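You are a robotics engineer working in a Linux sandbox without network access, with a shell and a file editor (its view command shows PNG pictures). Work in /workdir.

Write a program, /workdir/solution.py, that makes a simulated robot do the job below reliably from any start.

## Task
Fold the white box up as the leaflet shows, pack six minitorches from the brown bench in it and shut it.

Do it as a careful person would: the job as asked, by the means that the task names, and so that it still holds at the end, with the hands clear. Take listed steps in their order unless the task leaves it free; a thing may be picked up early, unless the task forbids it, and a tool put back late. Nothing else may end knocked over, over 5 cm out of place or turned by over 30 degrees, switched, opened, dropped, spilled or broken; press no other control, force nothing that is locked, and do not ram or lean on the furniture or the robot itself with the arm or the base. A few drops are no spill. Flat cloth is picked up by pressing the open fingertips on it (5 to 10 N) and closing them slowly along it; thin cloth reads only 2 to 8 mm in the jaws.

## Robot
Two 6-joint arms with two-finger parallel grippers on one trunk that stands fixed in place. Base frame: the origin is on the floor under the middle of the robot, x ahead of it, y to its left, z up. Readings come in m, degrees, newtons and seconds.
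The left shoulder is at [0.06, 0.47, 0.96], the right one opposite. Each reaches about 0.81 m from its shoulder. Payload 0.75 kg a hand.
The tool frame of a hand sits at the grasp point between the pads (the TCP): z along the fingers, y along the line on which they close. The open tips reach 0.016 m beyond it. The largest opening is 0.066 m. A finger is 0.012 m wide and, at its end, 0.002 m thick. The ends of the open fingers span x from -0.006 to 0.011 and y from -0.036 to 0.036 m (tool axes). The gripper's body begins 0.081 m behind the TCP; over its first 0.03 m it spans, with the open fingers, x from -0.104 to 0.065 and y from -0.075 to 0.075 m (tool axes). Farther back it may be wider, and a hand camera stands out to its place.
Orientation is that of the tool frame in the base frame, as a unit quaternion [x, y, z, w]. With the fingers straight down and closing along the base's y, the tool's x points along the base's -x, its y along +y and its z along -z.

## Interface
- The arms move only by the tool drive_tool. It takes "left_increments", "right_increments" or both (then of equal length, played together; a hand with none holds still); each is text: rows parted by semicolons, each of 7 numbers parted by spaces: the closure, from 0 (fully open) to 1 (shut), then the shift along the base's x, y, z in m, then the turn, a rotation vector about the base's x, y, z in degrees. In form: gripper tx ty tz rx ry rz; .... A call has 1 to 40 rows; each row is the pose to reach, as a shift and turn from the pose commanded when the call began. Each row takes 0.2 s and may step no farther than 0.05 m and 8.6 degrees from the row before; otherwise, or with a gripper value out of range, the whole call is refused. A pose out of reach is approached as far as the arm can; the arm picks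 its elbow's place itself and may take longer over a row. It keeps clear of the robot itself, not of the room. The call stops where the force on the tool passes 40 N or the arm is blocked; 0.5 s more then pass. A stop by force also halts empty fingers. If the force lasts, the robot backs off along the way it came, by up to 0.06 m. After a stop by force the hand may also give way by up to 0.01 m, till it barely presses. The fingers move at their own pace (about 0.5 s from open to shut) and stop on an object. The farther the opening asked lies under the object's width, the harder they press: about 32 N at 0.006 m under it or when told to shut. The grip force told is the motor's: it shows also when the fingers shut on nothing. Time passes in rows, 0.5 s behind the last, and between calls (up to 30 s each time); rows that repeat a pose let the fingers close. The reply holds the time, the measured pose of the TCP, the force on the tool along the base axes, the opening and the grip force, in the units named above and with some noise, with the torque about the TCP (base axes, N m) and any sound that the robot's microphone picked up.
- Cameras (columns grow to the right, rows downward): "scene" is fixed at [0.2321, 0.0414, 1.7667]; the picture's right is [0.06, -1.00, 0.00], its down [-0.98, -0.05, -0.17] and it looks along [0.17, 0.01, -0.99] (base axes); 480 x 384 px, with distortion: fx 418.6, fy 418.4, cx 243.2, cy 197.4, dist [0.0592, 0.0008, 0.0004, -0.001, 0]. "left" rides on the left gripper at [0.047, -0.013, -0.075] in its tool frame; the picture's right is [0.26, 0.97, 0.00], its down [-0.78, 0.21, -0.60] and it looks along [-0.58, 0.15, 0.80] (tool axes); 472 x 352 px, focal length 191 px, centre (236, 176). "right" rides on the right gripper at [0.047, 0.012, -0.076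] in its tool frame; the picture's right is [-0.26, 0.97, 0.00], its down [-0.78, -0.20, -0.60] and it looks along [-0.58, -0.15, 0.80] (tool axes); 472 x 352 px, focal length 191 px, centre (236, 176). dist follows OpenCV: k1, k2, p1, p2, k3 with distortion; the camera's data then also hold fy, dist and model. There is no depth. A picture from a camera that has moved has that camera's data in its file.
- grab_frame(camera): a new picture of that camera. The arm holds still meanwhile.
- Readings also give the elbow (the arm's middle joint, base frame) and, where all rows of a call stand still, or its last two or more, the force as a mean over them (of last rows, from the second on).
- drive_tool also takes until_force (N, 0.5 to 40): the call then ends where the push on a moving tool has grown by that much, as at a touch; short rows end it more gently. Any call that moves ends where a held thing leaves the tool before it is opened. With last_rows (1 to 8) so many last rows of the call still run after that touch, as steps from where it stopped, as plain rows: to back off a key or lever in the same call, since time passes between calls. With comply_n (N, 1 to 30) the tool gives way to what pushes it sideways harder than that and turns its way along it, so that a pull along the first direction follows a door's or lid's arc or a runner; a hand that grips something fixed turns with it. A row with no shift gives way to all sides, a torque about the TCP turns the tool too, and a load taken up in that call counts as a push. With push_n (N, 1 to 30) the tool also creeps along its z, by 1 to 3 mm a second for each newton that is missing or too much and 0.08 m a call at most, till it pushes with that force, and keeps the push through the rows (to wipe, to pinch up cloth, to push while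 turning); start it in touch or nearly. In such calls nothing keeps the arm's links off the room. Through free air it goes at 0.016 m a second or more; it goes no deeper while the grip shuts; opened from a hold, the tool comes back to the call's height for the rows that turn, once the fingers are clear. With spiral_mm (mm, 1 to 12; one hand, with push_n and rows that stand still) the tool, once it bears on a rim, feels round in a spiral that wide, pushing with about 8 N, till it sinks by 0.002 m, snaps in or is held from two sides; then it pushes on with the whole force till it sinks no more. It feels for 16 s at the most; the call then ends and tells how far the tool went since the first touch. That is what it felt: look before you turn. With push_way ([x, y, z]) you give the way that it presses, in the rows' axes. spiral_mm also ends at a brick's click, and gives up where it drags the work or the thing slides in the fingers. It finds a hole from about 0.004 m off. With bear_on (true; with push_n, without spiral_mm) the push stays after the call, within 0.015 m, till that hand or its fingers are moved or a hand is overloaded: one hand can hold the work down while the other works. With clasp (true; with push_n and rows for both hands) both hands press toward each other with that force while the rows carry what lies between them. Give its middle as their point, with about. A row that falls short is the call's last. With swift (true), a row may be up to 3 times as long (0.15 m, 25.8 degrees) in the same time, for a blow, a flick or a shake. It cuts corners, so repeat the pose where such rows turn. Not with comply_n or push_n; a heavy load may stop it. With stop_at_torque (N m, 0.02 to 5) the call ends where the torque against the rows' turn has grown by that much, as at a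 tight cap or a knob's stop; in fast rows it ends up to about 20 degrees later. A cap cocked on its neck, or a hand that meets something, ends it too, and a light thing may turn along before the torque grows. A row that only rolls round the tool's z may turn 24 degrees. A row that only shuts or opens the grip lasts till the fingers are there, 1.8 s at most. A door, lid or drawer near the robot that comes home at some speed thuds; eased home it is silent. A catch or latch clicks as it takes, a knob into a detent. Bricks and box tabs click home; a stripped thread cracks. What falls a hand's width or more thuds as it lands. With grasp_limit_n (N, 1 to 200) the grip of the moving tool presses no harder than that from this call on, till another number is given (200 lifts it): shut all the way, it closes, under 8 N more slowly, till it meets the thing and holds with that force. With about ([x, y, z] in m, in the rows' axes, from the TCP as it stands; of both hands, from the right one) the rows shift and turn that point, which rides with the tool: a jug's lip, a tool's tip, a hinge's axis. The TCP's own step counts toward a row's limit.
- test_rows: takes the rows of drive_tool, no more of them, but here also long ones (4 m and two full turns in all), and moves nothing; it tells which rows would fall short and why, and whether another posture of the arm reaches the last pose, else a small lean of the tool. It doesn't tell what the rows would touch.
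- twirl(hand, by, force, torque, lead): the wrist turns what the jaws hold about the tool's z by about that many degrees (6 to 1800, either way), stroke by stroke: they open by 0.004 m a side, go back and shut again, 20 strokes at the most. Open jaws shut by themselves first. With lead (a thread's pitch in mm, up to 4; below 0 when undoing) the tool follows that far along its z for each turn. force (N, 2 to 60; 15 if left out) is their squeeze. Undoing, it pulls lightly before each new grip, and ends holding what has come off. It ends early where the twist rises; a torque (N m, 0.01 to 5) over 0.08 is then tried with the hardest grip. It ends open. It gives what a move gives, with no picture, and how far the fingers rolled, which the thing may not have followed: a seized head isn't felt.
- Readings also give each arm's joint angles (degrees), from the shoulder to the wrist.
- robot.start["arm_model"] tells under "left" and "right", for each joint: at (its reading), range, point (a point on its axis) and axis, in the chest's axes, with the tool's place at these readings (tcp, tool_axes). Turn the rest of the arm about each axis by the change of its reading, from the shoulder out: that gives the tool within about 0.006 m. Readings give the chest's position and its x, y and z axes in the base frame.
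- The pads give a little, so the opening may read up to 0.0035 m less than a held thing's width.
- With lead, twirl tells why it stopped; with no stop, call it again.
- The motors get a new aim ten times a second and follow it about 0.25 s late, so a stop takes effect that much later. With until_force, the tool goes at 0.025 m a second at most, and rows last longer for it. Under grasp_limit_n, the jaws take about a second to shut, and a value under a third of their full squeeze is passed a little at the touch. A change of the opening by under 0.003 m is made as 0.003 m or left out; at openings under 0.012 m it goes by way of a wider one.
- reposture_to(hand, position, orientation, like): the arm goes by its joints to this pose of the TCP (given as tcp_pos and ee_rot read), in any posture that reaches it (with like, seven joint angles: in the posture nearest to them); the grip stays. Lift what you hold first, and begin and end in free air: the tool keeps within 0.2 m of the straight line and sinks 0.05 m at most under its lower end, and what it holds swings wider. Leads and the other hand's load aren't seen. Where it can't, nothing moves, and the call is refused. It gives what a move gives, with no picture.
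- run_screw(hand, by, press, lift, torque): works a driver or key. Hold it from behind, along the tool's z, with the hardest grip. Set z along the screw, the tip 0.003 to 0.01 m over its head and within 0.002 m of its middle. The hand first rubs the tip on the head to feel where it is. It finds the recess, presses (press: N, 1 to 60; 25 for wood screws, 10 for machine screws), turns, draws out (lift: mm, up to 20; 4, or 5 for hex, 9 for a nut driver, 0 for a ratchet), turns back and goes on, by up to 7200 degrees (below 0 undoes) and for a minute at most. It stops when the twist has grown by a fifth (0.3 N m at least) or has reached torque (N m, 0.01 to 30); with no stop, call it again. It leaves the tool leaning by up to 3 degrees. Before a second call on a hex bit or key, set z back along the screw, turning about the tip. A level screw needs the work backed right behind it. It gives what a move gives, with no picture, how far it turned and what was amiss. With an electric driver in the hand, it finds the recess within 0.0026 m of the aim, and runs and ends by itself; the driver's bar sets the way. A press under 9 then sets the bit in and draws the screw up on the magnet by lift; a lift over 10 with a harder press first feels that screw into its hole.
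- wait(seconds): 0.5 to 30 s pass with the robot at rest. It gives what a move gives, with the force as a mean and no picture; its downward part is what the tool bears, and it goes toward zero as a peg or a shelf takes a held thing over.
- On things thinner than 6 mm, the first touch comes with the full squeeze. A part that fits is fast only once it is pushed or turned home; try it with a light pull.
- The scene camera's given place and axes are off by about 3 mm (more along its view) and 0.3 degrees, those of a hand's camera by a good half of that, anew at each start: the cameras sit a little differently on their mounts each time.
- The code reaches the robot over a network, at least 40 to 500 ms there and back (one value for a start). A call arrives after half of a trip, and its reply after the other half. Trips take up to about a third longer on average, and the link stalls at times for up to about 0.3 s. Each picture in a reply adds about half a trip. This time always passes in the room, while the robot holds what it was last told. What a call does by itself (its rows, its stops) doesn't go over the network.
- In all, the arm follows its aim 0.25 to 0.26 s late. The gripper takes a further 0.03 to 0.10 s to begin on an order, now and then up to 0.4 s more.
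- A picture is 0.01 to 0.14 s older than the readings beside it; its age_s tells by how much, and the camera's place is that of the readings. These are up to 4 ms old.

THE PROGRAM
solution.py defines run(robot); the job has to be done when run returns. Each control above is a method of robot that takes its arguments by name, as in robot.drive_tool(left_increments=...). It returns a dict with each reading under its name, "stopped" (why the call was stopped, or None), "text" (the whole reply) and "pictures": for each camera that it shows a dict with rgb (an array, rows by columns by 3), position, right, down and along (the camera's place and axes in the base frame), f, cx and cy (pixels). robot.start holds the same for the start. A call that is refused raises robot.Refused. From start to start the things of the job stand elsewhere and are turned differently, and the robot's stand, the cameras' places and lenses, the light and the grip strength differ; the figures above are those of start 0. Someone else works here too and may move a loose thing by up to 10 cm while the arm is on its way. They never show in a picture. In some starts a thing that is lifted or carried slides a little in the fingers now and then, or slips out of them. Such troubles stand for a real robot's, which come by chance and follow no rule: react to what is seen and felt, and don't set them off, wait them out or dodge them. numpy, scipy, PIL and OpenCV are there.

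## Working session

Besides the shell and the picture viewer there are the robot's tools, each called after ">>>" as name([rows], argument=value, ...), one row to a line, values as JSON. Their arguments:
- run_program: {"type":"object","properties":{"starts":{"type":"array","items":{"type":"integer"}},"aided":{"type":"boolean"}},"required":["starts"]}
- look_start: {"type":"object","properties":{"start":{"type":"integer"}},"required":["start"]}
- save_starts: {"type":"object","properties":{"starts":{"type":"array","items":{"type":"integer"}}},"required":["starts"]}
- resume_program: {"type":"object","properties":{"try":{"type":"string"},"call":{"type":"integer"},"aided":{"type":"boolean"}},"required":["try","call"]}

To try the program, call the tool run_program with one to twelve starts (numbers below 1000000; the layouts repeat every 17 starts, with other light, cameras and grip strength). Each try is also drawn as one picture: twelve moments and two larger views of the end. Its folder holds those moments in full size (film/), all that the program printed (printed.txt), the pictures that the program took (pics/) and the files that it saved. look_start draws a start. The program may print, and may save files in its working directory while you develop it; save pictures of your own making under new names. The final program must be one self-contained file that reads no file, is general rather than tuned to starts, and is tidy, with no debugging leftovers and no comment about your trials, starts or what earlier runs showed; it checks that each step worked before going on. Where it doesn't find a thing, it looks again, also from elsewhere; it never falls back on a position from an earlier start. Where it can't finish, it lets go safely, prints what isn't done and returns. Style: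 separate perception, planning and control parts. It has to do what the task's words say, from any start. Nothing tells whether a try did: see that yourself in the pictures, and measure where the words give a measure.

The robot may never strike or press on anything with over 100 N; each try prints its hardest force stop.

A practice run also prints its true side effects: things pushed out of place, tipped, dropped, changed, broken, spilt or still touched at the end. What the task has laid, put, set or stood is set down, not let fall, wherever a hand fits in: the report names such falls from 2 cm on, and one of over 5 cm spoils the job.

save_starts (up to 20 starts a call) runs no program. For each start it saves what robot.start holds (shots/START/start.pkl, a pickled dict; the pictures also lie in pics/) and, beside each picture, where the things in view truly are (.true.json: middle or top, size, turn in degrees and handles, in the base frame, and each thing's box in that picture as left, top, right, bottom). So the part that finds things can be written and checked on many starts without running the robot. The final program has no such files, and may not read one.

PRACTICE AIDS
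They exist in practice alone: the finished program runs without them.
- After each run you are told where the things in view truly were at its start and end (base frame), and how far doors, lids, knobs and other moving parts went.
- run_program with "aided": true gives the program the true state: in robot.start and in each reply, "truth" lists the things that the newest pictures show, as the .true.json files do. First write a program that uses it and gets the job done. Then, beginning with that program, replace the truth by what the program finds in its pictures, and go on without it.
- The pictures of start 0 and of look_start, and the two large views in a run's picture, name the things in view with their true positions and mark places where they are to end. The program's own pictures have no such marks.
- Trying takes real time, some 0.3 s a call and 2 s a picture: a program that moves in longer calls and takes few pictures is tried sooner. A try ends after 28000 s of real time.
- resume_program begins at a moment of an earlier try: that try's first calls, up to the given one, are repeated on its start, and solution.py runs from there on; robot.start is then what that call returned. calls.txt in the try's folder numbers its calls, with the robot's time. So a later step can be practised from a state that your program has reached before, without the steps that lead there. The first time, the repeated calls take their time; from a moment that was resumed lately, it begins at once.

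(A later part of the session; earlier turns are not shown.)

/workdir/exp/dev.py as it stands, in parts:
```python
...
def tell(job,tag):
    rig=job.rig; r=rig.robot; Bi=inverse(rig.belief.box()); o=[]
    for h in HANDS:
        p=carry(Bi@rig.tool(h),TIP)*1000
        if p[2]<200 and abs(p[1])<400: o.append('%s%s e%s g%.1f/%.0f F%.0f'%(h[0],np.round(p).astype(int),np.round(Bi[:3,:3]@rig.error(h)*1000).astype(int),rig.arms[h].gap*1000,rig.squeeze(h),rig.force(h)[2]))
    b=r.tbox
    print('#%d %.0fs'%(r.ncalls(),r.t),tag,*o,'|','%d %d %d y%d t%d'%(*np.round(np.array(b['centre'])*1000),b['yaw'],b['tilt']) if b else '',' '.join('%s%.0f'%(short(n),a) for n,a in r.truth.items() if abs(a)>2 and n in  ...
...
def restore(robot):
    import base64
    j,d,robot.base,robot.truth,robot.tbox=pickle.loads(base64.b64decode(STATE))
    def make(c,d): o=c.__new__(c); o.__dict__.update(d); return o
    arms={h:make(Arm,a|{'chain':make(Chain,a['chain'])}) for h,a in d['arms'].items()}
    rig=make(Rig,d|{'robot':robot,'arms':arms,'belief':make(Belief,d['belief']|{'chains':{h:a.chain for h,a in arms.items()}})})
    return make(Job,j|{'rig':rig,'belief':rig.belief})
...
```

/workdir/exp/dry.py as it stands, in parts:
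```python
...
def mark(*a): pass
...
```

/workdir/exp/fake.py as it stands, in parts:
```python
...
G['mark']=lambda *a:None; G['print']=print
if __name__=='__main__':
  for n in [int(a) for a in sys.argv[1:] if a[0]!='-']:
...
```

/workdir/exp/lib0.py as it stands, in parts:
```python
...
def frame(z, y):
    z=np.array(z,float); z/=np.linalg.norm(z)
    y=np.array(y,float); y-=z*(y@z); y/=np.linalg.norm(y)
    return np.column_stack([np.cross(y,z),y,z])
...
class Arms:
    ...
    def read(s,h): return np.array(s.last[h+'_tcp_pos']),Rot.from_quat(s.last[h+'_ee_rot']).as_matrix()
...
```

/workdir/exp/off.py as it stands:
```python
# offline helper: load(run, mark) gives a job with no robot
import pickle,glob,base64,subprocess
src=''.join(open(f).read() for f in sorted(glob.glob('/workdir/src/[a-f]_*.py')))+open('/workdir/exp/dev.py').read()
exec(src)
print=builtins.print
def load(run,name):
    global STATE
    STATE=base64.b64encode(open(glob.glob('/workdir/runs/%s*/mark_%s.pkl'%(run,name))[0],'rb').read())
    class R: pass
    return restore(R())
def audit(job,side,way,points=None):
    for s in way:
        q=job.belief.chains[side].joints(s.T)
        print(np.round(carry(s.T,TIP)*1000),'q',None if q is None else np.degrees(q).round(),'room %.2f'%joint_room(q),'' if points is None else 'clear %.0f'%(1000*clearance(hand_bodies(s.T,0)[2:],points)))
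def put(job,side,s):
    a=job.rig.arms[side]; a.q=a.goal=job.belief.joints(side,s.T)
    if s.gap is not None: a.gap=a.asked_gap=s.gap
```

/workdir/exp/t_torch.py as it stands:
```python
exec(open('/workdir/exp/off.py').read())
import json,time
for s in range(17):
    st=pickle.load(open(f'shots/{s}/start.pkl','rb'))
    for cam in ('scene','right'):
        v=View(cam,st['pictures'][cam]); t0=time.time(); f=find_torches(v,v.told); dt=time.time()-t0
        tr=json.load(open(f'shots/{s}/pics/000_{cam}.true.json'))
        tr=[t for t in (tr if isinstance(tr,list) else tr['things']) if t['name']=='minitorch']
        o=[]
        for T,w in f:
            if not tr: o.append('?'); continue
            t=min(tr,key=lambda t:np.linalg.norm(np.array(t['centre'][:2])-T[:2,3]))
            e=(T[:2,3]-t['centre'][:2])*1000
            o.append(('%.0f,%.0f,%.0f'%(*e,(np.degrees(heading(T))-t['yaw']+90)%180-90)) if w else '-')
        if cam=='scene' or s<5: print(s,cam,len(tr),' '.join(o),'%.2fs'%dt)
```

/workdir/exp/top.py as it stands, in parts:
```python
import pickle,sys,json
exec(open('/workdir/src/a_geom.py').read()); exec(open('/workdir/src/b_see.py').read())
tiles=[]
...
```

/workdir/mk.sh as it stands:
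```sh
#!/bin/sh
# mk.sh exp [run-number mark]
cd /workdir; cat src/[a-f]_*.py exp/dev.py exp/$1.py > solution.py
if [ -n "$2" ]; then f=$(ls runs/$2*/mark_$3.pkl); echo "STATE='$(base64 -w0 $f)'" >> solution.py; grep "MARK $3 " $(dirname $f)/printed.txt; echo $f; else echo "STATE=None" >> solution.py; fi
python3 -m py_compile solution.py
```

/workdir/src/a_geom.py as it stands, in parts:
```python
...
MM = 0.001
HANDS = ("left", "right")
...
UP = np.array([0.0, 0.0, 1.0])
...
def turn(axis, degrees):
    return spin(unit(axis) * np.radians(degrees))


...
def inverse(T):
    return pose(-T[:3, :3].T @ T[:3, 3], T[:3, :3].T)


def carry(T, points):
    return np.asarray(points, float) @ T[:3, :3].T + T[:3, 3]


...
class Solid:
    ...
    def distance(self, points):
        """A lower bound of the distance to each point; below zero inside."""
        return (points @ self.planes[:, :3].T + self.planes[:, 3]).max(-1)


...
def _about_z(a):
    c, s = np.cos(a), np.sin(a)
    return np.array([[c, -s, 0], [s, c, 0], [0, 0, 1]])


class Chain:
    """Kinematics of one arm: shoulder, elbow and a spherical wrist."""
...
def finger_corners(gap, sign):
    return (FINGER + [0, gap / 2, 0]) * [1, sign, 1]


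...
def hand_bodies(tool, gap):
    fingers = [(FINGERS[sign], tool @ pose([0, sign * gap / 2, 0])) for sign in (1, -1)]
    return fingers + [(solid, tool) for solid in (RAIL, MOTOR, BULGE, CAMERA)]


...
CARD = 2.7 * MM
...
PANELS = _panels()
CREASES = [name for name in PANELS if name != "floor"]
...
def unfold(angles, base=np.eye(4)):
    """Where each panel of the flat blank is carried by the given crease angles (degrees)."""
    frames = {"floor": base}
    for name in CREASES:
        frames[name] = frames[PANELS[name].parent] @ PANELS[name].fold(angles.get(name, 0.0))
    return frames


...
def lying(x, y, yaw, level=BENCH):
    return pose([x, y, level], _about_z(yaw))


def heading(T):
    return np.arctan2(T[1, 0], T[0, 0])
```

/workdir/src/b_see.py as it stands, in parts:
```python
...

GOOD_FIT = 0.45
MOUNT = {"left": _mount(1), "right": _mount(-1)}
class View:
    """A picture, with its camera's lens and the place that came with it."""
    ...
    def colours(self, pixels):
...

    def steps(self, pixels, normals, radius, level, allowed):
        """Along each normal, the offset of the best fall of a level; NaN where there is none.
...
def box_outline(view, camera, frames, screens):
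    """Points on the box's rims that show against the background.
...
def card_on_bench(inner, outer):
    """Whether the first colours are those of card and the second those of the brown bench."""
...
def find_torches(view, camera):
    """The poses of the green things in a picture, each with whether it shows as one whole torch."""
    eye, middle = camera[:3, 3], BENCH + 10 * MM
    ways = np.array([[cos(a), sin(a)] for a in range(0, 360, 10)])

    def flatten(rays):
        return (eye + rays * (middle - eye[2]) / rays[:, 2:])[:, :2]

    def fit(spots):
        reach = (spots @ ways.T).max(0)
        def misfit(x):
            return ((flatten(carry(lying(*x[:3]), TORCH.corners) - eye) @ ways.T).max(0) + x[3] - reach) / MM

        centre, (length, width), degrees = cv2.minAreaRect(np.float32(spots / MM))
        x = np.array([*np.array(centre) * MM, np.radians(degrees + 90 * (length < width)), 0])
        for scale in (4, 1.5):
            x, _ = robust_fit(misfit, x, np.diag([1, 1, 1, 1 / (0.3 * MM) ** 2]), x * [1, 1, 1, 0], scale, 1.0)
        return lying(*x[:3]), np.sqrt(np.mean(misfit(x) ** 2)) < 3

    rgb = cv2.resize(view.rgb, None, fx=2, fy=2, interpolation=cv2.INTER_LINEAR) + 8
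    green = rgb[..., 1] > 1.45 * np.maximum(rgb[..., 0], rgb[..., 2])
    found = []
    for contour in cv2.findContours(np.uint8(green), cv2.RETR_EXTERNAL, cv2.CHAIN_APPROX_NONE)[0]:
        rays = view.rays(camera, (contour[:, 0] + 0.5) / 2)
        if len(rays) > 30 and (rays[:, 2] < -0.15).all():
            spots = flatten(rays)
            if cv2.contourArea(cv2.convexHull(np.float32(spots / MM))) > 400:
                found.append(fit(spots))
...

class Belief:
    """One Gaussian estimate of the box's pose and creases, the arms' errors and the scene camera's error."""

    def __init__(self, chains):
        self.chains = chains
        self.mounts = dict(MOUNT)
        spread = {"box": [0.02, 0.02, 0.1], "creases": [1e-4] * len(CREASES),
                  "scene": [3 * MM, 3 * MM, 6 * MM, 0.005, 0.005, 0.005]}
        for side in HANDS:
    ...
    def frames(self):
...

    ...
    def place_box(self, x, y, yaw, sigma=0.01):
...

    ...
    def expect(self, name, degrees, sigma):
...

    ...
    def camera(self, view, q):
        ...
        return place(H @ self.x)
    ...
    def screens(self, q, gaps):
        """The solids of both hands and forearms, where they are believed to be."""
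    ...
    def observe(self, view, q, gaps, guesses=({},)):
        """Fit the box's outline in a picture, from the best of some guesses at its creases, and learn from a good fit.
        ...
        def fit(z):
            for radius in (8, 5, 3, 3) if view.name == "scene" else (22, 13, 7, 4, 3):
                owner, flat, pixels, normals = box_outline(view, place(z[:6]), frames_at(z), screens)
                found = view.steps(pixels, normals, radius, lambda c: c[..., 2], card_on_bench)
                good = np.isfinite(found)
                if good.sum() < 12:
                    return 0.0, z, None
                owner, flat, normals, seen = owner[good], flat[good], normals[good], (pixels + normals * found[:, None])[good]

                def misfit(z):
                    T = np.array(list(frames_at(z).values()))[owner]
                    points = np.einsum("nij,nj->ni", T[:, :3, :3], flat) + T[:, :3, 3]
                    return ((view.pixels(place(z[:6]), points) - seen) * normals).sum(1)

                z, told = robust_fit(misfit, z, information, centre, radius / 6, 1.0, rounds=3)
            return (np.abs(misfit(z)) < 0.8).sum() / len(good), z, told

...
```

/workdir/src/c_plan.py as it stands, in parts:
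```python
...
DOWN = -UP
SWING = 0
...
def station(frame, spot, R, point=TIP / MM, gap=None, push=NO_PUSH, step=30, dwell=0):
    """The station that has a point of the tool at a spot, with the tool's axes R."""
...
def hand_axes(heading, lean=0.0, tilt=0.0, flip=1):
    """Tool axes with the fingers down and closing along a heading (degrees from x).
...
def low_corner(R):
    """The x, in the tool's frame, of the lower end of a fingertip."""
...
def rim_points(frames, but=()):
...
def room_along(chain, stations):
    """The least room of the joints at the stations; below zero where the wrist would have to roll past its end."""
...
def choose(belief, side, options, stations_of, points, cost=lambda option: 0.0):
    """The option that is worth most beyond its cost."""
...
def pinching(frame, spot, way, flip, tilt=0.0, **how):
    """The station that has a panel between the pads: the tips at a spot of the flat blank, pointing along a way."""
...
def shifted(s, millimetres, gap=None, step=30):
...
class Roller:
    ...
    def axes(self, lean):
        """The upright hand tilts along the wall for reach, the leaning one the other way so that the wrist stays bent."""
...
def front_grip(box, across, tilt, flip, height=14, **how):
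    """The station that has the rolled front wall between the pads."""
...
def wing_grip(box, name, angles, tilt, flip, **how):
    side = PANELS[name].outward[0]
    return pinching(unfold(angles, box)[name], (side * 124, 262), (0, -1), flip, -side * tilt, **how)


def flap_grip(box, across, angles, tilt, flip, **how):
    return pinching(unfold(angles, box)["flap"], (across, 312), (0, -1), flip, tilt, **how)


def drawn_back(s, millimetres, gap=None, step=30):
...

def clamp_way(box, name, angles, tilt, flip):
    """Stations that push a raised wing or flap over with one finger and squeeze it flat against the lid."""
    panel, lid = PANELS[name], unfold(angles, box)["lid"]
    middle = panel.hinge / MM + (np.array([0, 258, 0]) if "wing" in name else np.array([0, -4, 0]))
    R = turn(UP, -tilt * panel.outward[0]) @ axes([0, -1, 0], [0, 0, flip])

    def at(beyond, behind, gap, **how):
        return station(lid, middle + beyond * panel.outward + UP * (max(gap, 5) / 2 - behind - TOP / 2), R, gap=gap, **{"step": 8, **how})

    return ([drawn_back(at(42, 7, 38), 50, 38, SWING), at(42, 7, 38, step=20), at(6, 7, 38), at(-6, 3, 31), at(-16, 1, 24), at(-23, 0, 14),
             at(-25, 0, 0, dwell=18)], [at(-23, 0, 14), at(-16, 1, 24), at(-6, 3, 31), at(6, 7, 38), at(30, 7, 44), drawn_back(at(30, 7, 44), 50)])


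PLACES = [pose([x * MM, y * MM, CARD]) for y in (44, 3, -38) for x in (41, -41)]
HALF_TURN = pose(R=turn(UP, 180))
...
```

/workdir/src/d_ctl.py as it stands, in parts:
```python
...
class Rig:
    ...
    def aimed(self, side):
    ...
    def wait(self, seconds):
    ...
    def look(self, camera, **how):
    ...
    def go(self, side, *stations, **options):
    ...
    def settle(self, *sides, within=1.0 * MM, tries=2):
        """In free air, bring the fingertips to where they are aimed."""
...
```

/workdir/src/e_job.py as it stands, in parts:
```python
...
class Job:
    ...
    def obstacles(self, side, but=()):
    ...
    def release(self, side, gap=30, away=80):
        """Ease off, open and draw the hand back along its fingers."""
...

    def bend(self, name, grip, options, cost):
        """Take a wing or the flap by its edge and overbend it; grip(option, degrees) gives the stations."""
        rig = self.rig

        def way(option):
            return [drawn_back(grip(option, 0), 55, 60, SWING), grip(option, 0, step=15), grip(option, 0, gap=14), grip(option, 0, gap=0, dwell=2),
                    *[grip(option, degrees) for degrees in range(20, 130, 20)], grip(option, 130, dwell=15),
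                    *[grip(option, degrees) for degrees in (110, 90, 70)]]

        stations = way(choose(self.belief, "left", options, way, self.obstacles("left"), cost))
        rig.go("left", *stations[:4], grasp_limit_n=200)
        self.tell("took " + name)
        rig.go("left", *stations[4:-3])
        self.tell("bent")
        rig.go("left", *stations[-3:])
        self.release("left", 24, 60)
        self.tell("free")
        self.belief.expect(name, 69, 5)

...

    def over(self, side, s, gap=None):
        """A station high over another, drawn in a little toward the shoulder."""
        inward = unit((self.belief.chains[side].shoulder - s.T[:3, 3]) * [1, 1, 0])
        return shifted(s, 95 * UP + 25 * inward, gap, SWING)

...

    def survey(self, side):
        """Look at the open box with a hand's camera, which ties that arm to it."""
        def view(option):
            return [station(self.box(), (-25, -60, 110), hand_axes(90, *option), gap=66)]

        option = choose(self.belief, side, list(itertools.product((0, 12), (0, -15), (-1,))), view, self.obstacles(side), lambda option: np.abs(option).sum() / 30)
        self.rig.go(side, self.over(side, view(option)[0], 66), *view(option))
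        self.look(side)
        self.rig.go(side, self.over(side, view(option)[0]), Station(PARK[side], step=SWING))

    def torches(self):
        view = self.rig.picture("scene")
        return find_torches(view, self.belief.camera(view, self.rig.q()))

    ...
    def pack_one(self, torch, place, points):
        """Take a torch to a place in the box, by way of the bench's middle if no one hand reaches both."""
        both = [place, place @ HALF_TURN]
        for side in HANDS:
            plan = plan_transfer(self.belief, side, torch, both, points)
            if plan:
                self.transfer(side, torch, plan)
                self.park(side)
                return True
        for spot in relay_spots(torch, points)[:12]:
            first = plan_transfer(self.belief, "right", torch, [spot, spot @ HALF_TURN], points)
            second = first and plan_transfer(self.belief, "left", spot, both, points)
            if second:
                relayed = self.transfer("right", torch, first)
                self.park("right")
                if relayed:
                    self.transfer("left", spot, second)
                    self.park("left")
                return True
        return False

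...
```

View /workdir/v/a.png

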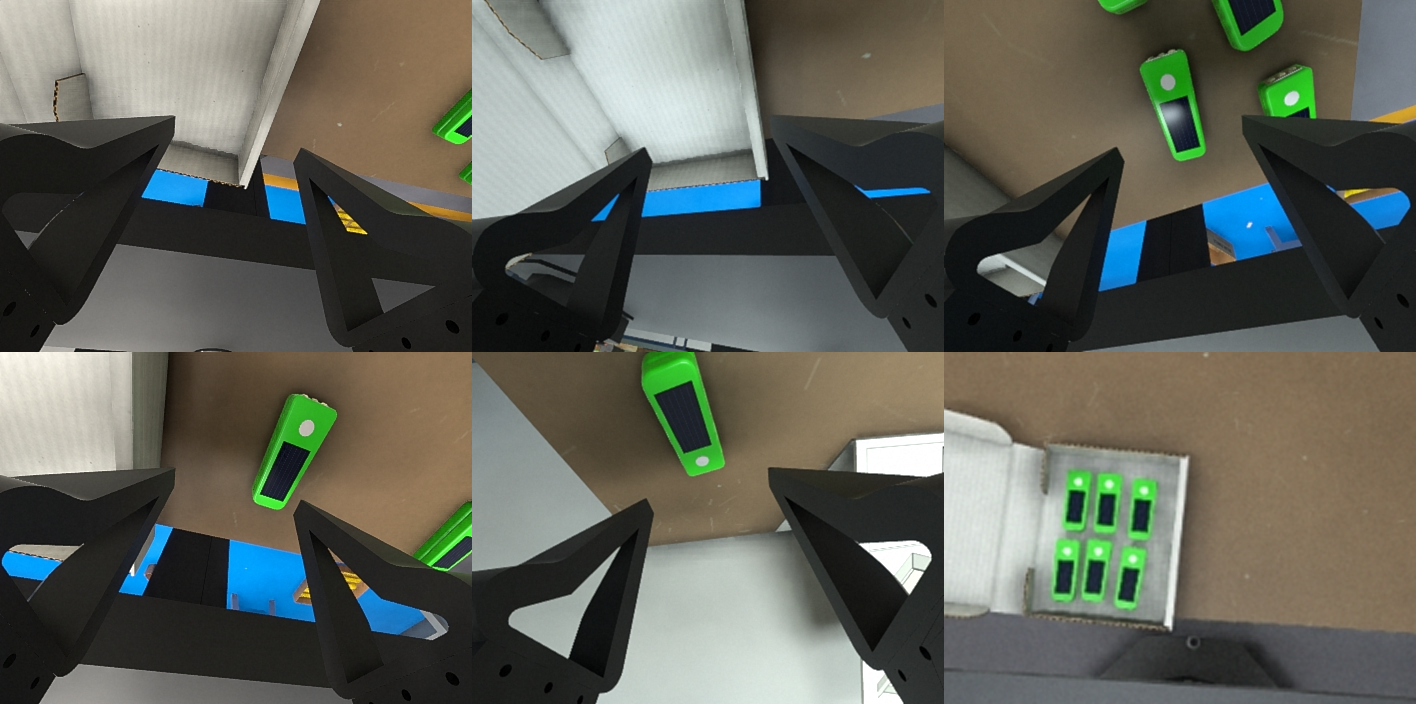

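```bash
cd /workdir; python3 - <<'E'
s=open('src/b_see.py').read()
a=s.index('    rgb = cv2.resize(view.rgb, None, fx=2'); b=s.index('class Belief:')
s=s[:a]+'''    def spots_of(mask):
        rays = view.rays(camera, (np.argwhere(mask)[:, ::-1] + 0.5) / 2)
        return flatten(rays[rays[:, 2] < -0.15])

    def area(spots):
        return cv2.contourArea(cv2.convexHull(np.float32(spots / MM))) if len(spots) > 30 else 0

    def parts(mask):
        count, labels = cv2.connectedComponents(np.uint8(mask))
        return [labels == k for k in range(1, count) if (labels == k).sum() > 60]

    def off_panel(spots, panel):
        centre, sides, degrees = cv2.minAreaRect(np.float32(panel / MM))
        along = (spots / MM - centre) @ _about_z(np.radians(degrees + 90 * (sides[0] < sides[1])))[:2, :2]
        return (np.abs(along) / [38, 15]).max(1)

    rgb = cv2.resize(view.rgb, None, fx=2, fy=2, interpolation=cv2.INTER_LINEAR) + 8
    found = []
    for green in parts(rgb[..., 1] > 1.45 * np.maximum(rgb[..., 0], rgb[..., 2])):
        spots = spots_of(green)
        groups = [spots]
        if area(spots) > 3600:
            hull = cv2.fillConvexPoly(np.zeros(green.shape, np.uint8), cv2.convexHull(np.int32(np.argwhere(green)[:, ::-1])), 1)
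            dark = np.uint8((hull > 0) & (rgb[..., 1] < 0.45 * np.median(rgb[green, 1])) & (rgb[..., 2] > 0.85 * rgb[..., 0]))
            panels = [p for p in map(spots_of, parts(cv2.morphologyEx(dark, cv2.MORPH_OPEN, np.ones((3, 3))))) if area(p) > 250]
            if len(panels) > 1:
                owner = np.argmin([off_panel(spots, panel) for panel in panels], 0)
                groups = [spots[owner == k] for k in range(len(panels))]
        found += [fit(group) for group in groups if area(group) > 400]
    return found


'''+s[b:]
s=s.replace('''    """The poses of the green things in a picture, each with whether it shows as one whole torch."""''','''    """The poses of the torches in a picture, each with whether it shows whole; dark panels tell touching ones apart."""''')
open('src/b_see.py','w').write(s)
s=open('src/e_job.py').read()
a=s.index('    def survey('); b=s.index('    def torches(')
s=s[:a]+s[b:]
s=s.replace('''        for side in HANDS:
            self.survey(side)
''','')
open('src/e_job.py','w').write(s)
E
python3 exp/t_torch.py | grep scene | head -5
cat > exp/t2.py <<'E'
exec(open('/workdir/exp/off.py').read())
log=pickle.load(open('runs/049_start0/log.pkl','rb'))
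pics=[r['pictures'] for n,k,r in log if n=='grab_frame']
v=View('scene',pics[-1]['scene']); print([(np.round(T[:2,3]*1000).tolist(),round(np.degrees(heading(T))),bool(w)) for T,w in find_torches(v,v.told)])
def surf(name):
    o=PANELS[name].outline; g=np.stack(np.meshgrid(np.arange(-100,100,1.5),np.arange(134,337,1.5)),-1).reshape(-1,2)*MM
    p=np.c_[g,np.full(len(g),CARD-1e-5)]; return p[PANELS[name].solid.distance(p)<0]
lid,flap=surf('lid'),surf('flap')
for X,Y in ((124,262),(128,268),(130,271),(131,265)):
  for tilt in (16,26,34,42,50):
    o=[]
    for flip in (1,-1):
        def lim(fa):
            P=np.vstack([lid,carry(unfold({'flap':fa})['flap'],flap)])
            for th in range(110,181,1):
                s=pinching(unfold({'far wing':th})['far wing'],(X,Y),(0,-1),flip,-tilt)
                if min(b.distance(carry(inverse(f),P)).min() for b,f in hand_bodies(s.T,0.002))<0: return th
        o.append([lim(fa) for fa in (0,-15,-30,-45)])
    print(X,Y,tilt,o)
E
python3 exp/t2.py
```

```text
0 scene 6 -3,-2,-0 -3,-3,-1 -3,-2,0 -3,-1,0 -3,-1,0 -3,-1,0 0.04s
1 scene 6 -2,7,1 -2,6,1 -2,6,1 -2,5,0 -2,5,1 -2,5,1 0.03s
2 scene 6 2,-5,0 - 0,-8,-1 1,-8,0 - 0.02s
3 scene 6 -8,-4,-1 -8,-4,-1 - - -10,-4,-2 - 0.03s
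4 scene 6 3,5,1 2,4,1 3,5,1 3,5,-0 3,4,1 3,4,0 0.02s
[([383.0, 164.0], 177, True), ([381.0, 127.0], -2, True), ([376.0, 84.0], 176, True), ([297.0, 171.0], 177, True), ([300.0, 135.0], 176, True), ([292.0, 93.0], 174, True)]
124 262 16 [[123, 136, 139, 140], [126, 143, 143, 143]]
124 262 26 [[138, 147, 147, 147], [140, 149, 150, 150]]
124 262 34 [[139, 144, 150, 151], [139, 144, 150, 153]]
124 262 42 [[139, 144, 149, 152], [139, 144, 149, 152]]
124 262 50 [[139, 144, 148, 148], [139, 144, 148, 148]]
128 268 16 [[129, 144, 148, 148], [133, 149, 151, 151]]
128 268 26 [[142, 152, 153, 153], [145, 155, 155, 155]]
128 268 34 [[143, 147, 156, 156], [143, 147, 157, 157]]
128 268 42 [[142, 147, 151, 155], [142, 147, 151, 155]]
128 268 50 [[142, 147, 150, 151], [142, 147, 150, 151]]
130 271 16 [[133, 147, 152, 152], [137, 152, 154, 154]]
130 271 26 [[144, 155, 157, 157], [146, 157, 158, 158]]
130 271 34 [[144, 158, 159, 159], [144, 152, 160, 160]]
130 271 42 [[144, 148, 153, 157], [144, 148, 153, 157]]
130 271 50 [[143, 148, 151, 153], [143, 148, 151, 153]]
131 265 16 [[133, 146, 149, 149], [135, 150, 152, 152]]
131 265 26 [[144, 153, 154, 155], [146, 155, 156, 156]]
131 265 34 [[143, 147, 152, 157], [143, 147, 152, 158]]
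131 265 42 [[142, 146, 151, 155], [142, 146, 151, 155]]
131 265 50 [[142, 147, 150, 151], [142, 147, 150, 151]]
```

```bash
cd /workdir; python3 - <<'E'
s=open('src/c_plan.py').read()
a=s.index('def clamp_way('); b=s.index('PLACES = ')
open('exp/old_clamp.py','w').write(s[a:b])
s=s[:a]+'''def on_lid(box, back, lid, flip, along=275.0, height=0.0, **how):
    """The station that has the shut fingertips on the outside of the lid, or that much off it."""
    spot = carry(unfold({"back": back, "lid": lid})["lid"], np.array([0, along, -height]) * MM) / MM
    R = hand_axes(0, 0, np.interp(back + lid, [45, 100, 180], [-78, -52, -25]), flip)
    return station(box, spot, R, (flip * 5 * np.interp(back + lid, [120, 170], [1, -1]) + 2.4, 0, 16), 0, **how)


'''+s[b:]
s=s.replace('(side * 124, 262)','(side * 130, 269)').replace('(across, 312)','(across, 325)')
open('src/c_plan.py','w').write(s)
s=open('src/e_job.py').read()
a=s.index('    def bend('); b=s.index('    def over(')
s=s[:a]+'''    def bend(self, name, grip, options, cost, most, extra=0):
        """Take a wing or the flap by its edge and overbend it; grip(option, degrees) gives the stations."""
        rig = self.rig

        def way(option):
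            return [drawn_back(grip(option, 0), 55, 60, SWING), drawn_back(grip(option, 0), 20), grip(option, 0, step=15), grip(option, 0, gap=14),
                    grip(option, 0, gap=0, dwell=2), *[grip(option, degrees) for degrees in range(20, most, 20)], grip(option, most, dwell=15),
                    *[grip(option, degrees) for degrees in (130, 110, 90)]]

        option = choose(self.belief, "left", options, lambda option: way(option)[:5] + way(option)[-2:], self.obstacles("left"), cost)
        stations = way(option)
        print(option)
        rig.go("left", *stations[:2])
        rig.settle("left")
        rig.go("left", *stations[2:5], grasp_limit_n=200)
        self.tell("took " + name)
        rig.go("left", *stations[5:-3])
        self.tell("bent")
        if extra:
            rig.wait(extra)
            self.tell("waited")
        rig.go("left", *stations[-3:])
        self.release("left", 24, 60)
        self.tell("free")
        self.belief.expect(name, 87, 3)

    def fold_lid_flaps(self):
        for name in ("far wing", "near wing"):
            self.look("scene")
            box, rest = self.box(), self.belief.angles()
            self.bend(name, lambda option, degrees, **how: wing_grip(box, name, {**rest, name: degrees}, *option, **how),
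                      list(itertools.product((24, 29), (1, -1))), lambda option: abs(option[0] - 29) / 20, 162, 30 * (name == "far wing"))
            self.belief.expect("flap", -8, 8)
        self.look("scene")
        box, rest = self.box(), self.belief.angles()

        def grip(option, degrees, **how):
            lean = {name: np.interp(degrees, [70, 130], [rest[name], end]) for name, end in (("back", 35), ("lid", 0))}
            return flap_grip(box, 0, {**lean, "flap": degrees + rest["flap"] * (degrees == 0)}, *option, **how)

        self.bend("flap", grip, list(itertools.product((0, 10, 20), (1, -1))), lambda option: option[0] / 40, 145)
        self.look("scene")

'''+s[b:]
s+='''
    def shut(self):
        rig, box, rest = self.rig, self.box(), self.belief.angles()
        path = [(62, 18), (76, 29), (82, 40), (82, 50), (82, 60), (80, 72), (76, 86), (76, 92), (82, 92), (90, 90)]

        def way(flip):
            return [on_lid(box, rest["back"], rest["lid"], flip, height=30)] + [on_lid(box, *angles, flip, step=10) for angles in path]

        flip = choose(self.belief, "left", (1, -1), way, self.obstacles("left", CREASES))
        stations = way(flip)
        print(flip)
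        rig.go("left", shifted(stations[0], [0, 30, 40], 0, SWING), stations[0])
        for s, angles in zip(stations[1:], path):
            rig.go("left", s)
            self.tell(str(angles))
        rig.go("left", on_lid(box, 90, 90, flip, push=6 * DOWN, dwell=5))
        self.tell("pressed")
        rig.go("left", on_lid(box, 90, 90, flip), on_lid(box, 90, 90, flip, height=30, step=5))
        self.tell("off")
'''
open('src/e_job.py','w').write(s)
E
cat > exp/e25.py <<'E'
def main(robot):
    job=restore(robot); rig=job.rig; B=job.belief
    for n in ("near back ear", "far back ear"): B.expect(n,91,0.01)
    job.fold_lid_flaps(); mark(job,'flaps')
E
./mk.sh e25 047 lid; python3 exp/dry.py | grep -E "BIG|CLEAR|Error|Trouble|^\(|time"
cat > exp/t2.py <<'E'
exec(open('/workdir/exp/off.py').read())
job=load('047','flaps'); box=job.box()
for flip in (1,-1):
    for ang in [(37,8),(62, 18), (76, 29), (82, 50),(80, 72), (76, 92), (90, 90)]:
        s=on_lid(box,*ang,flip); fr=unfold({**job.belief.angles(),'back':ang[0],'lid':ang[1]},box)
        tips=np.vstack([carry(inverse(fr['lid'])@s.T,finger_corners(0,k)) for k in (1,-1)])
        audit(job,'left',[s],rim_points(fr)); print('    nearest finger corner to the lid %.1f'%(tips[:,2].max()*1000))
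E
python3 exp/t2.py
```

```text
MARK lid 123
runs/047_start0/mark_lid.pkl
(29, -1)
[349. 348. 874.] q [ -17.   28.  129.   68.   86. -158.] room 0.24 clear 68
    nearest finger corner to the lid 8.4
[346. 257. 926.] q [   5.    6.  131.   72.   68. -133.] room 0.65 clear 74
    nearest finger corner to the lid 6.2
[343. 184. 928.] q [  23.    4.  125.   66.   52. -113.] room 0.61 clear 78
    nearest finger corner to the lid 4.2
[340. 123. 896.] q [ 36.  11. 117.  56.  41. -96.] room 0.56 clear 85
    nearest finger corner to the lid 0.9
[339.  97. 855.] q [ 42.  18. 112.  47.  36. -86.] room 0.53 clear 72
    nearest finger corner to the lid 0.7
[339.  89. 816.] q [ 44.  24. 109.  41.  34. -79.] room 0.49 clear 55
    nearest finger corner to the lid 2.8
[339.  75. 789.] q [ 47.  29. 104.  34.  33. -71.] room 0.47 clear 55
    nearest finger corner to the lid 4.2
[349. 348. 874.] q [-17.  29. 129.  68.  86.  21.] room 0.63 clear 50
    nearest finger corner to the lid 8.4
[346. 257. 926.] q [  4.   7. 132.  72.  68.  46.] room 0.65 clear 74
    nearest finger corner to the lid 6.2
[343. 184. 928.] q [ 22.   4. 125.  66.  52.  66.] room 0.61 clear 78
    nearest finger corner to the lid 4.2
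[340. 123. 896.] q [ 35.  11. 117.  56.  41.  82.] room 0.57 clear 85
    nearest finger corner to the lid 0.9
[339.  97. 855.] q [ 41.  18. 112.  48.  36.  93.] room 0.53 clear 83
    nearest finger corner to the lid 0.7
[339.  89. 816.] q [ 44.  24. 110.  41.  33.  99.] room 0.48 clear 66
    nearest finger corner to the lid 2.8
[339.  75. 789.] q [ 47.  29. 105.  34.  32. 108.] room 0.46 clear 49
    nearest finger corner to the lid 4.2Traceback (most recent call last):
  File "/workdir/exp/dry.py", line 29, in <module>
    main(R()); print('time %.0f s'%(dry_play.rows*0.2))
    ~~~~^^^^^
  File "<string>", line 1729, in main
  File "<string>", line 1537, in fold_lid_flaps
  File "<string>", line 1523, in bend
  File "<string>", line 1212, in go
  File "<string>", line 1203, in move
  File "<string>", line 1170, in track
  File "<string>", line 1158, in _line
  File "<string>", line 1138, in solve
Trouble: the left hand cannot reach [0.4 0.3 0.9]
```

```bash
cd /workdir; python3 - <<'E'
s=open('src/c_plan.py').read()
a=s.index('    spot = carry(unfold({"back": back, "lid": lid})["lid"]'); b=s.index('PLACES = ')
s=s[:a]+'''    frame = unfold({"back": back, "lid": lid})["lid"]
    R = hand_axes(0, 0, np.interp(back + lid, [45, 100, 180], [-78, -52, -25]), flip)
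    return station(box, carry(frame, np.array([0, along, -height]) * MM) / MM, R, (low_corner(-frame[:3, :3].T @ R), 0, 16), 0, **how)


'''+s[b:]
open('src/c_plan.py','w').write(s)
E
cat > exp/t2.py <<'E'
exec(open('/workdir/exp/off.py').read())
job=load('047','lid'); box=job.box(); rest=job.belief.angles()
for name in ('far wing','near wing'):
  for flip in (1,-1):
    print(name,flip)
    audit(job,'left',[wing_grip(box,name,{**rest,name:d},29,flip) for d in (0,40,80,120,140,162)])
E
python3 exp/t2.py
```

```text
far wing 1
[475. 337. 869.] q [  0.  44.  72.  37. 100. 162.] room 0.21 
[467. 322. 884.] q [  8.  33.  79.  25.  89. 133.] room 0.34 
[447. 314. 892.] q [ 14.  18.  98.  17.  67. 103.] room 0.45 
[425. 318. 889.] q [ 15.   4. 120.  22.  40.  64.] room 0.58 
[417. 323. 884.] q [ 12.  -0. 131.  39.  28.  28.] room 0.39 
[411. 331. 876.] q [  6.  -0. 139.  76.  28. -32.] room 0.39 
far wing -1
[475. 337. 869.] q [  1.  45.  70.  37. 100. -18.] room 0.29 
[467. 322. 884.] q [  8.  34.  78.  25.  90. -47.] room 0.33 
[447. 314. 892.] q [ 14.  18.  97.  17.  67. -76.] room 0.45 
[425. 318. 889.] q [  16.    3.  121.   21.   39. -115.] room 0.59 
[417. 323. 884.] q [  13.   -1.  131.   39.   28. -151.] room 0.36 
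[411. 331. 876.] q [  7.  -1. 139.  77.  27. 147.] room 0.38 
near wing 1
[215. 344. 869.] q None room -1.00 
[222. 328. 884.] q [  36.  -41.  163.   13.   27. -107.] room 0.24 
[241. 320. 892.] q [ 30. -23. 145.  15.  47. -78.] room 0.55 
[263. 322. 889.] q [ 19.  -6. 132.  23.  65. -60.] room 0.65 
[272. 327. 884.] q [ 12.   2. 127.  28.  72. -51.] room 0.62 
[278. 335. 876.] q [  6.  10. 125.  33.  78. -41.] room 0.61 
near wing -1
[215. 344. 869.] q None room -1.00 
[222. 328. 884.] q [ 33. -41. 163.  16.  27.  68.] room 0.24 
[241. 320. 892.] q [ 29. -23. 146.  15.  47. 100.] room 0.54 
[263. 322. 889.] q [ 18.  -6. 132.  23.  65. 119.] room 0.65 
[272. 327. 884.] q [ 12.   2. 128.  28.  72. 128.] room 0.63 
[278. 335. 876.] q [  5.   9. 125.  33.  78. 138.] room 0.61 
```

```bash
cd /workdir; cat > exp/t2.py <<'E'
exec(open('/workdir/exp/off.py').read())
import json
job=load('047','lid'); rest=job.belief.angles(); ch=job.belief.chains['left']
for x in (0.34,0.36,0.38):
  for y in (0.11,0.16):
   for yaw in (0,-10):
    box=lying(x,y,np.radians(yaw))
    print(x,y,yaw,[(name[0],t,[round(float(room_along(ch,[drawn_back(wing_grip(box,name,{**rest,name:0},t,f),45)]+[wing_grip(box,name,{**rest,name:d},t,f) for d in (0,40,80,120,140,162)])),2) for f in (1,-1)]) for name in ('far wing','near wing') for t in (22,29)])
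for s in range(17):
    tr=json.load(open(f'shots/{s}/pics/000_scene.true.json')); tr=tr if isinstance(tr,list) else tr['things']
    st=pickle.load(open(f'shots/{s}/start.pkl','rb'))
    print(s,[(t['centre'],t['yaw']) for t in tr if t['name']=='leaflet'],np.round(Chain('left',st).shoulder,3).tolist())
E
python3 exp/t2.py
```

```text
0.34 0.11 0 [('f', 22, [0.2, -1.0]), ('f', 29, [0.15, -1.0]), ('n', 22, [-1.0, 0.05]), ('n', 29, [-1.0, -1.0])]
0.34 0.11 -10 [('f', 22, [0.12, -1.0]), ('f', 29, [-0.01, -0.03]), ('n', 22, [-1.0, 0.25]), ('n', 29, [-1.0, 0.16])]
0.34 0.16 0 [('f', 22, [0.26, -1.0]), ('f', 29, [0.22, -1.0]), ('n', 22, [-1.0, 0.08]), ('n', 29, [-1.0, -1.0])]
0.34 0.16 -10 [('f', 22, [0.16, -1.0]), ('f', 29, [-0.02, -0.07]), ('n', 22, [-0.11, 0.3]), ('n', 29, [-1.0, 0.22])]
0.36 0.11 0 [('f', 22, [0.16, -1.0]), ('f', 29, [0.1, -1.0]), ('n', 22, [-1.0, 0.1]), ('n', 29, [-1.0, 0.02])]
0.36 0.11 -10 [('f', 22, [0.04, -1.0]), ('f', 29, [-1.0, -1.0]), ('n', 22, [-1.0, 0.31]), ('n', 29, [-1.0, 0.22])]
0.36 0.16 0 [('f', 22, [0.22, -1.0]), ('f', 29, [0.17, -1.0]), ('n', 22, [-1.0, 0.13]), ('n', 29, [-1.0, 0.05])]
0.36 0.16 -10 [('f', 22, [0.07, -1.0]), ('f', 29, [-1.0, -1.0]), ('n', 22, [-0.13, 0.36]), ('n', 29, [-0.01, 0.27])]
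0.38 0.11 0 [('f', 22, [0.11, -1.0]), ('f', 29, [0.04, -1.0]), ('n', 22, [-1.0, 0.16]), ('n', 29, [-1.0, 0.08])]
0.38 0.11 -10 [('f', 22, [-1.0, -1.0]), ('f', 29, [-1.0, -1.0]), ('n', 22, [-1.0, 0.37]), ('n', 29, [-1.0, 0.28])]
0.38 0.16 0 [('f', 22, [0.17, -1.0]), ('f', 29, [0.1, -1.0]), ('n', 22, [-1.0, 0.19]), ('n', 29, [-1.0, 0.1])]
0.38 0.16 -10 [('f', 22, [-1.0, -1.0]), ('f', 29, [-1.0, -1.0]), ('n', 22, [-0.13, 0.42]), ('n', 29, [-0.04, 0.33])]
0 [] [0.06, 0.47, 0.96]
1 [] [0.06, 0.47, 0.96]
2 [] [0.06, 0.47, 0.96]
3 [] [0.06, 0.47, 0.96]
4 [] [0.06, 0.47, 0.96]
5 [] [0.06, 0.47, 0.96]
6 [] [0.06, 0.47, 0.96]
7 [] [0.06, 0.47, 0.96]
8 [] [0.06, 0.47, 0.96]
9 [] [0.06, 0.47, 0.96]
10 [] [0.06, 0.47, 0.96]
11 [] [0.06, 0.47, 0.96]
12 [] [0.06, 0.47, 0.96]
13 [] [0.06, 0.47, 0.96]
14 [] [0.06, 0.47, 0.96]
15 [] [0.06, 0.47, 0.96]
16 [] [0.06, 0.47, 0.96]
```

```bash
cd /workdir; cat > exp/ovl.py <<'E'
exec(open('/workdir/exp/off.py').read())
import sys
def overlay(run,cam,idx,zoom=3,crop=None):
    log=pickle.load(open(glob.glob('/workdir/runs/%s*/log.pkl'%run)[0],'rb'))
    items=[(log[i-1][2]['pictures'][cam],l[2]) for i,l in enumerate(log) if l[0]=='note' and l[2][0]=='belief' and l[2][1]==cam]
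    st=pickle.load(open('/workdir/shots/0/start.pkl','rb')); out=[]
    for i in idx:
        pic,(_,_,x,cov,q,gaps,mounts)=items[i]
        B=Belief({h:Chain(h,st) for h in HANDS}); B.x,B.cov,B.mounts=x.copy(),cov.copy(),mounts
        v=View(cam,pic); share=B.observe(v,q,gaps); c=B.camera(v,q)
        scr=[b for b in B.screens(q,gaps) if b[0].distance(carry(inverse(b[1]),c[:3,3]))>0]
        _,_,px,nm=box_outline(v,c,B.frames(),scr); f=v.steps(px,nm,3,lambda c:c[...,2],card_on_bench)
        im=cv2.resize(np.uint8(v.rgb[...,::-1]),None,fx=zoom,fy=zoom,interpolation=cv2.INTER_CUBIC)
        for p,g in zip(px,f): cv2.circle(im,tuple(np.int32(p*zoom)),1,(0,0,255) if np.isnan(g) else (0,200,0) if abs(g)<0.8 else (255,0,0),-1)
        if cam=='scene':
            m=np.int32(px.mean(0)*zoom); im=cv2.copyMakeBorder(im,300,300,300,300,0)[m[1]+300-75*zoom:m[1]+300+75*zoom,m[0]+300-100*zoom:m[0]+300+100*zoom]
        cv2.putText(im,'%.2f'%share,(5,20),0,0.7,(0,255,255),2); out.append(im)
    return out
if __name__=='__main__':
    o=overlay(sys.argv[1],sys.argv[2],[int(a) for a in sys.argv[3:]],3 if sys.argv[2]=='scene' else 1)
    while len(o)%2: o.append(o[0]*0)
    cv2.imwrite('/workdir/v/a.png',np.vstack([np.hstack(o[k:k+2]) for k in range(0,len(o),2)]))
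E
python3 exp/ovl.py 047 scene 2 4
```

```text
(no output)
```

View /workdir/v/a.png

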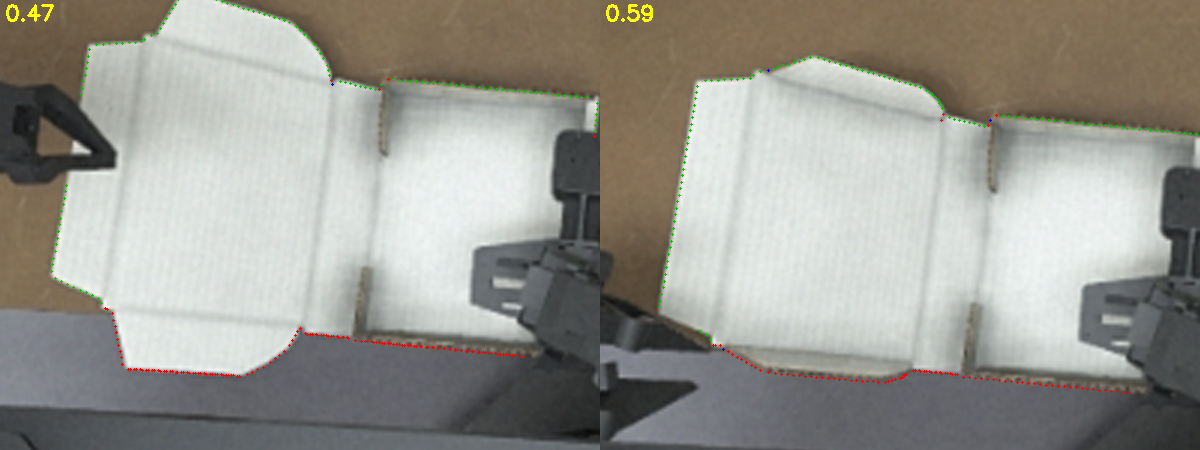

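```bash
cd /workdir; python3 - <<'E'
s=open('src/b_see.py').read()
s=s.replace('''                owner, flat, normals, seen = owner[good]''','''                beyond, card = view.colours(pixels + 3.5 * normals), np.nanmedian(view.colours(pixels - 2.5 * normals)[good], 0)
                telling = good | card_on_bench(card, beyond) | (beyond[:, 2] > 0.72 * card[2])
                owner, flat, normals, seen = owner[good]''')
s=s.replace("return (np.abs(misfit(z)) < 0.8).sum() / len(good), z, told","return (np.abs(misfit(z)) < 0.8).sum() / max(telling.sum(), len(good) / 2), z, told")
s=s.replace("GOOD_FIT = 0.45","GOOD_FIT = 0.55")
open('src/b_see.py','w').write(s)
s=open('src/e_job.py').read()
s=s.replace('''        option = choose(self.belief, "left", options, lambda option: way(option)[:5] + way(option)[-2:], self.obstacles("left"), cost)''','''        option = choose(self.belief, "left", options, way, self.obstacles("left", ("flap",)), cost)''')
s=s.replace('''    def fold_lid_flaps(self):
        for name in ("far wing", "near wing"):
            self.look("scene")
''','''    def drag(self, front, x, y, yaw):
        """With the front wall in the right hand, slide the box elsewhere."""
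        start, goal = self.box(), lying(x, y, np.radians(yaw))
        self.rig.go("right", front(start), front(goal, step=15), front(goal, push=8 * DOWN))
        self.belief.place_box(x, y, np.radians(yaw), 5 * MM)

    def fold_lid_flaps(self, front):
        x, y = self.box()[:2, 3]
        for name, yaw in (("far wing", 3), ("near wing", -11)):
            self.drag(front, x, y, yaw)
            self.look("scene")
''')
s=s.replace('''            self.belief.expect("flap", -8, 8)
        self.look("scene")
''','''            self.belief.expect("flap", -8, 8)
        self.drag(front, x, y, 0)
        self.look("scene")
''')
s=s.replace("drawn_back(grip(option, 0), 55, 60, SWING)","drawn_back(grip(option, 0), 45, 60, SWING)")
open('src/e_job.py','w').write(s)
E
python3 exp/ovl.py 047 scene 0 1 2 4 5 >/dev/null; cat > exp/e25.py <<'E'
def main(robot):
    job=restore(robot); rig=job.rig; B=job.belief
    for n in ("near back ear", "far back ear"): B.expect(n,91,0.01)
    T=inverse(job.box())@rig.aimed('right')
    opt=min(itertools.product((-10, -40), (-10, -20, -30), (1, -1)),key=lambda o:np.abs(front_grip(np.eye(4),*o).T-T).sum()); print(opt)
    front=lambda box,**how: front_grip(box,*opt,**how)
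    job.fold_lid_flaps(front); mark(job,'flaps')
E
./mk.sh e25 047 lid; python3 exp/dry.py | grep -E "BIG|CLEAR|Error|Trouble|^\(|time"; python3 - <<'E'
exec(open('/workdir/exp/ovl.py').read().split("if __name__")[0])
import re
log=pickle.load(open('runs/047_start0/log.pkl','rb')); st=pickle.load(open('/workdir/shots/0/start.pkl','rb'))
for i,l in enumerate(log):
    if l[0]=='note' and l[2][0]=='belief':
        _,cam,x,cov,q,gaps,mounts=l[2]; o=[]
        for dx in ((0,0,0),(0.03,0,0),(0,0.03,0),(0,-0.04,0),(0,0,0.25)):
            B=Belief({h:Chain(h,st) for h in HANDS}); B.x,B.cov,B.mounts=x.copy(),cov.copy(),mounts; B.x[:3]+=dx
            o.append('%.2f'%B.observe(View(cam,log[i-1][2]['pictures'][cam]),q,gaps))
        print(cam,o)
E
```

```text
MARK lid 123
runs/047_start0/mark_lid.pkl
(-40, -10, 1)
(24, 1)
(24, -1)
(10, -1)
   CLEARANCE -10
   CLEARANCE -10
time 71 s
scene ['0.89', '0.22', '0.33', '0.31', '0.79']
scene ['0.90', '0.23', '0.23', '0.18', '0.06']
left ['0.91', '0.96', '0.45', '0.00', '0.86']
scene ['0.95', '0.08', '0.16', '0.17', '0.04']
scene ['0.97', '0.15', '0.24', '0.10', '0.04']
scene ['0.96', '0.14', '0.22', '0.09', '0.04']
scene ['0.81', '0.00', '0.30', '0.14', '0.03']
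```

```bash
cd /workdir; python3 - <<'E'
s=open('src/c_plan.py').read()
s=s.replace('def on_lid(','''def flap_clamp(box, angles, tilt, flip):
    """Stations that push the raised flap over with one finger and squeeze it flat against the lid, and those that leave it."""
    lid, R = unfold(angles, box)["lid"], turn(UP, tilt) @ axes([0, -1, 0], [0, 0, flip])

    def at(beyond, behind, gap, **how):
        return station(lid, (0, PANELS["flap"].hinge[1] / MM + beyond, max(gap, 5) / 2 - behind), R, gap=gap, **{"step": 7, **how})

    arc = [at(13, 8, 36), at(0, 5, 35), at(-11, 3, 32), at(-20, 1, 24), at(-26, 0, 14)]
    return ([at(80, 8, 36, step=SWING), at(34, 8, 36, step=20)], arc + [at(-27, 0, 0, dwell=12)], arc[::-1] + [at(60, 8, 44, step=20)])


def on_lid(''')
s=s.replace('(across, 325)','(across, 312)')
open('src/c_plan.py','w').write(s)
s=open('src/e_job.py').read()
s=s.replace('''lambda option: option[0] / 40, 145)
        self.look("scene")
''','''lambda option: option[0] / 40, 125)
        self.belief.expect("flap", 68, 5)
        self.look("scene")
        box, rest = self.box(), self.belief.angles()
        option = choose(self.belief, "left", list(itertools.product((0, 12, -12), (1, -1))), lambda option: sum(flap_clamp(box, rest, *option), []),
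                        self.obstacles("left"), lambda option: abs(option[0]) / 30)
        near, squeeze, leave = flap_clamp(box, rest, *option)
        self.rig.go("left", *near)
        self.rig.settle("left")
        self.rig.go("left", *squeeze, grasp_limit_n=15)
        self.tell("clamped")
        self.rig.go("left", *leave)
        self.tell("off")
        self.belief.expect("flap", 97, 4)
        self.look("scene")
''')
s=s.replace("*[grip(option, degrees) for degrees in (130, 110, 90)]]","*[grip(option, share * most) for share in (0.85, 0.7, 0.55)]]")
s=s.replace("self.belief.expect(name, 87, 3)","self.belief.expect(name, 0.54 * most, 3)")
open('src/e_job.py','w').write(s)
E
./mk.sh e25 047 lid; python3 exp/dry.py | grep -E "BIG|CLEAR|Error|Trouble|^\(|time"
```

```text
MARK lid 123
runs/047_start0/mark_lid.pkl
(-40, -10, 1)
(24, 1)
(24, -1)
(0, -1)
time 86 s
```

>>> resume_program(try="047_start0", call=123, aided=true)

```text
start 0: the program ran to its end; ended at 491 s after 33 calls; force stops 0; side effects: sample box front is still touched; sample box inner is still touched; picture: runs/050_start0/film.png
truly, at the start (base frame, m): white box middle [0.453, 0.084, 0.741], turned 4.0 degrees; minitorch middle [0.413, -0.22, 0.749], turned 10.0 degrees; white box inside top [0.453, 0.086, 0.743], turned 4.0 degrees; minitorch middle [0.619, -0.194, 0.749], turned 16.0 degrees; minitorch middle [0.356, -0.164, 0.749], turned -7.0 degrees; minitorch middle [0.314, -0.24, 0.749], turned 4.0 degrees; minitorch middle [0.605, -0.136, 0.749], turned -3.0 degrees; minitorch middle [0.457, -0.165, 0.749], turned -4.0 degrees; white box left side middle [0.328, 0.075, 0.741], turned to 0.0 degrees (shut 90.0, open 0.0); white box left back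 ear middle [0.32, 0.184, 0.741], turned to 0.0 degrees (shut 90.0, open 0.0); white box left front ear middle [0.336, -0.038, 0.741], turned to -0.0 degrees (shut 90.0, open 0.0); white box back wall middle [0.445, 0.194, 0.741], turned to -0.0 degrees (shut 90.0, open 0.0); white box front wall middle [0.462, -0.026, 0.741], turned to -0.0 degrees (shut 90.0, open 0.0); white box left lid wing middle [0.321, 0.294, 0.741], turned to 0.0 degrees (shut 90.0, open 0.0); white box wall top middle [0.464, -0.054, 0.741], turned to -0.0 degrees (shut 90.0, open 0.0); white box inner wall middle [0.466, -0.081, 0.741], turned to -0.0 degrees (shut 90.0, open 0.0)
truly, at the end (base frame, m): white box middle [0.34, 0.12, 0.741], turned -3.0 degrees; minitorch middle [0.413, -0.22, 0.749], turned 10.0 degrees; white box inside top [0.34, 0.122, 0.743], turned -3.0 degrees; minitorch middle [0.619, -0.194, 0.749], turned 16.0 degrees; minitorch middle [0.356, -0.164, 0.749], turned -7.0 degrees; minitorch middle [0.314, -0.24, 0.749], turned 4.0 degrees; minitorch middle [0.605, -0.136, 0.749], turned -3.0 degrees; minitorch middle [0.457, -0.165, 0.749], turned -4.0 degrees; white box inner wall middle [0.336, 0.04, 0.766], turned to 91.8 degrees (shut 90.0, open 0.0); white box front wall middle [0.336, 0.033, 0.766], turned to 89.9 degrees (shut 90.0, open 0.0); white box wall top middle [0.336, 0.037, 0.79], turned to 88.8 degrees (shut 90.0, open 0.0); white box lid flap middle [0.352, 0.378, 0.87], turned to 69.1 degrees (shut 90.0, open 0.0); white box left side middle [0.238, 0.125, 0.766], turned to 89.1 degrees (shut 90.0, open 0.0); white box right side middle [0.441, 0.115, 0.766], turned to 89.6 degrees (shut 90.0, open 0.0); white box left back ear middle [0.269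, 0.206, 0.766], turned to 90.8 degrees (shut 90.0, open 0.0); white box lid middle [0.349, 0.318, 0.802], turned to 22.3 degrees (shut 90.0, open 0.0)
truly, parts that move: white box left side turns from 90 (shut) to 0 (open) degrees: 0 at the start, 0 to 89.1 on the way, 89.1 at the end; white box left back ear turns from 90 (shut) to 0 (open) degrees: 0 at the start, 0 to 90.9 on the way, 90.8 at the end; white box left front ear turns from 90 (shut) to 0 (open) degrees: -0 at the start, -0 to -0 on the way, -0 at the end; white box back wall turns from 90 (shut) to 0 (open) degrees: -0 at the start, -0 to 37.5 on the way, 37.1 at the end; white box front wall turns from 90 (shut) to 0 (open) degrees: -0 at the start, -0 to 90.3 on the way, 89.9 at the end; white box left lid wing turns from 90 (shut) to 0 (open) degrees: 0 at the start, -0.6 to 157.2 on the way, 88.6 at the end; white box wall top turns from 90 (shut) to 0 (open) degrees: -0 at the start, -0 to 89.1 on the way, 88.8 at the end; white box inner wall turns from 90 (shut) to 0 (open) degrees: -0 at the start, -0 to 91.9 on the way, 91.8 at the end
MARK flaps 156
```

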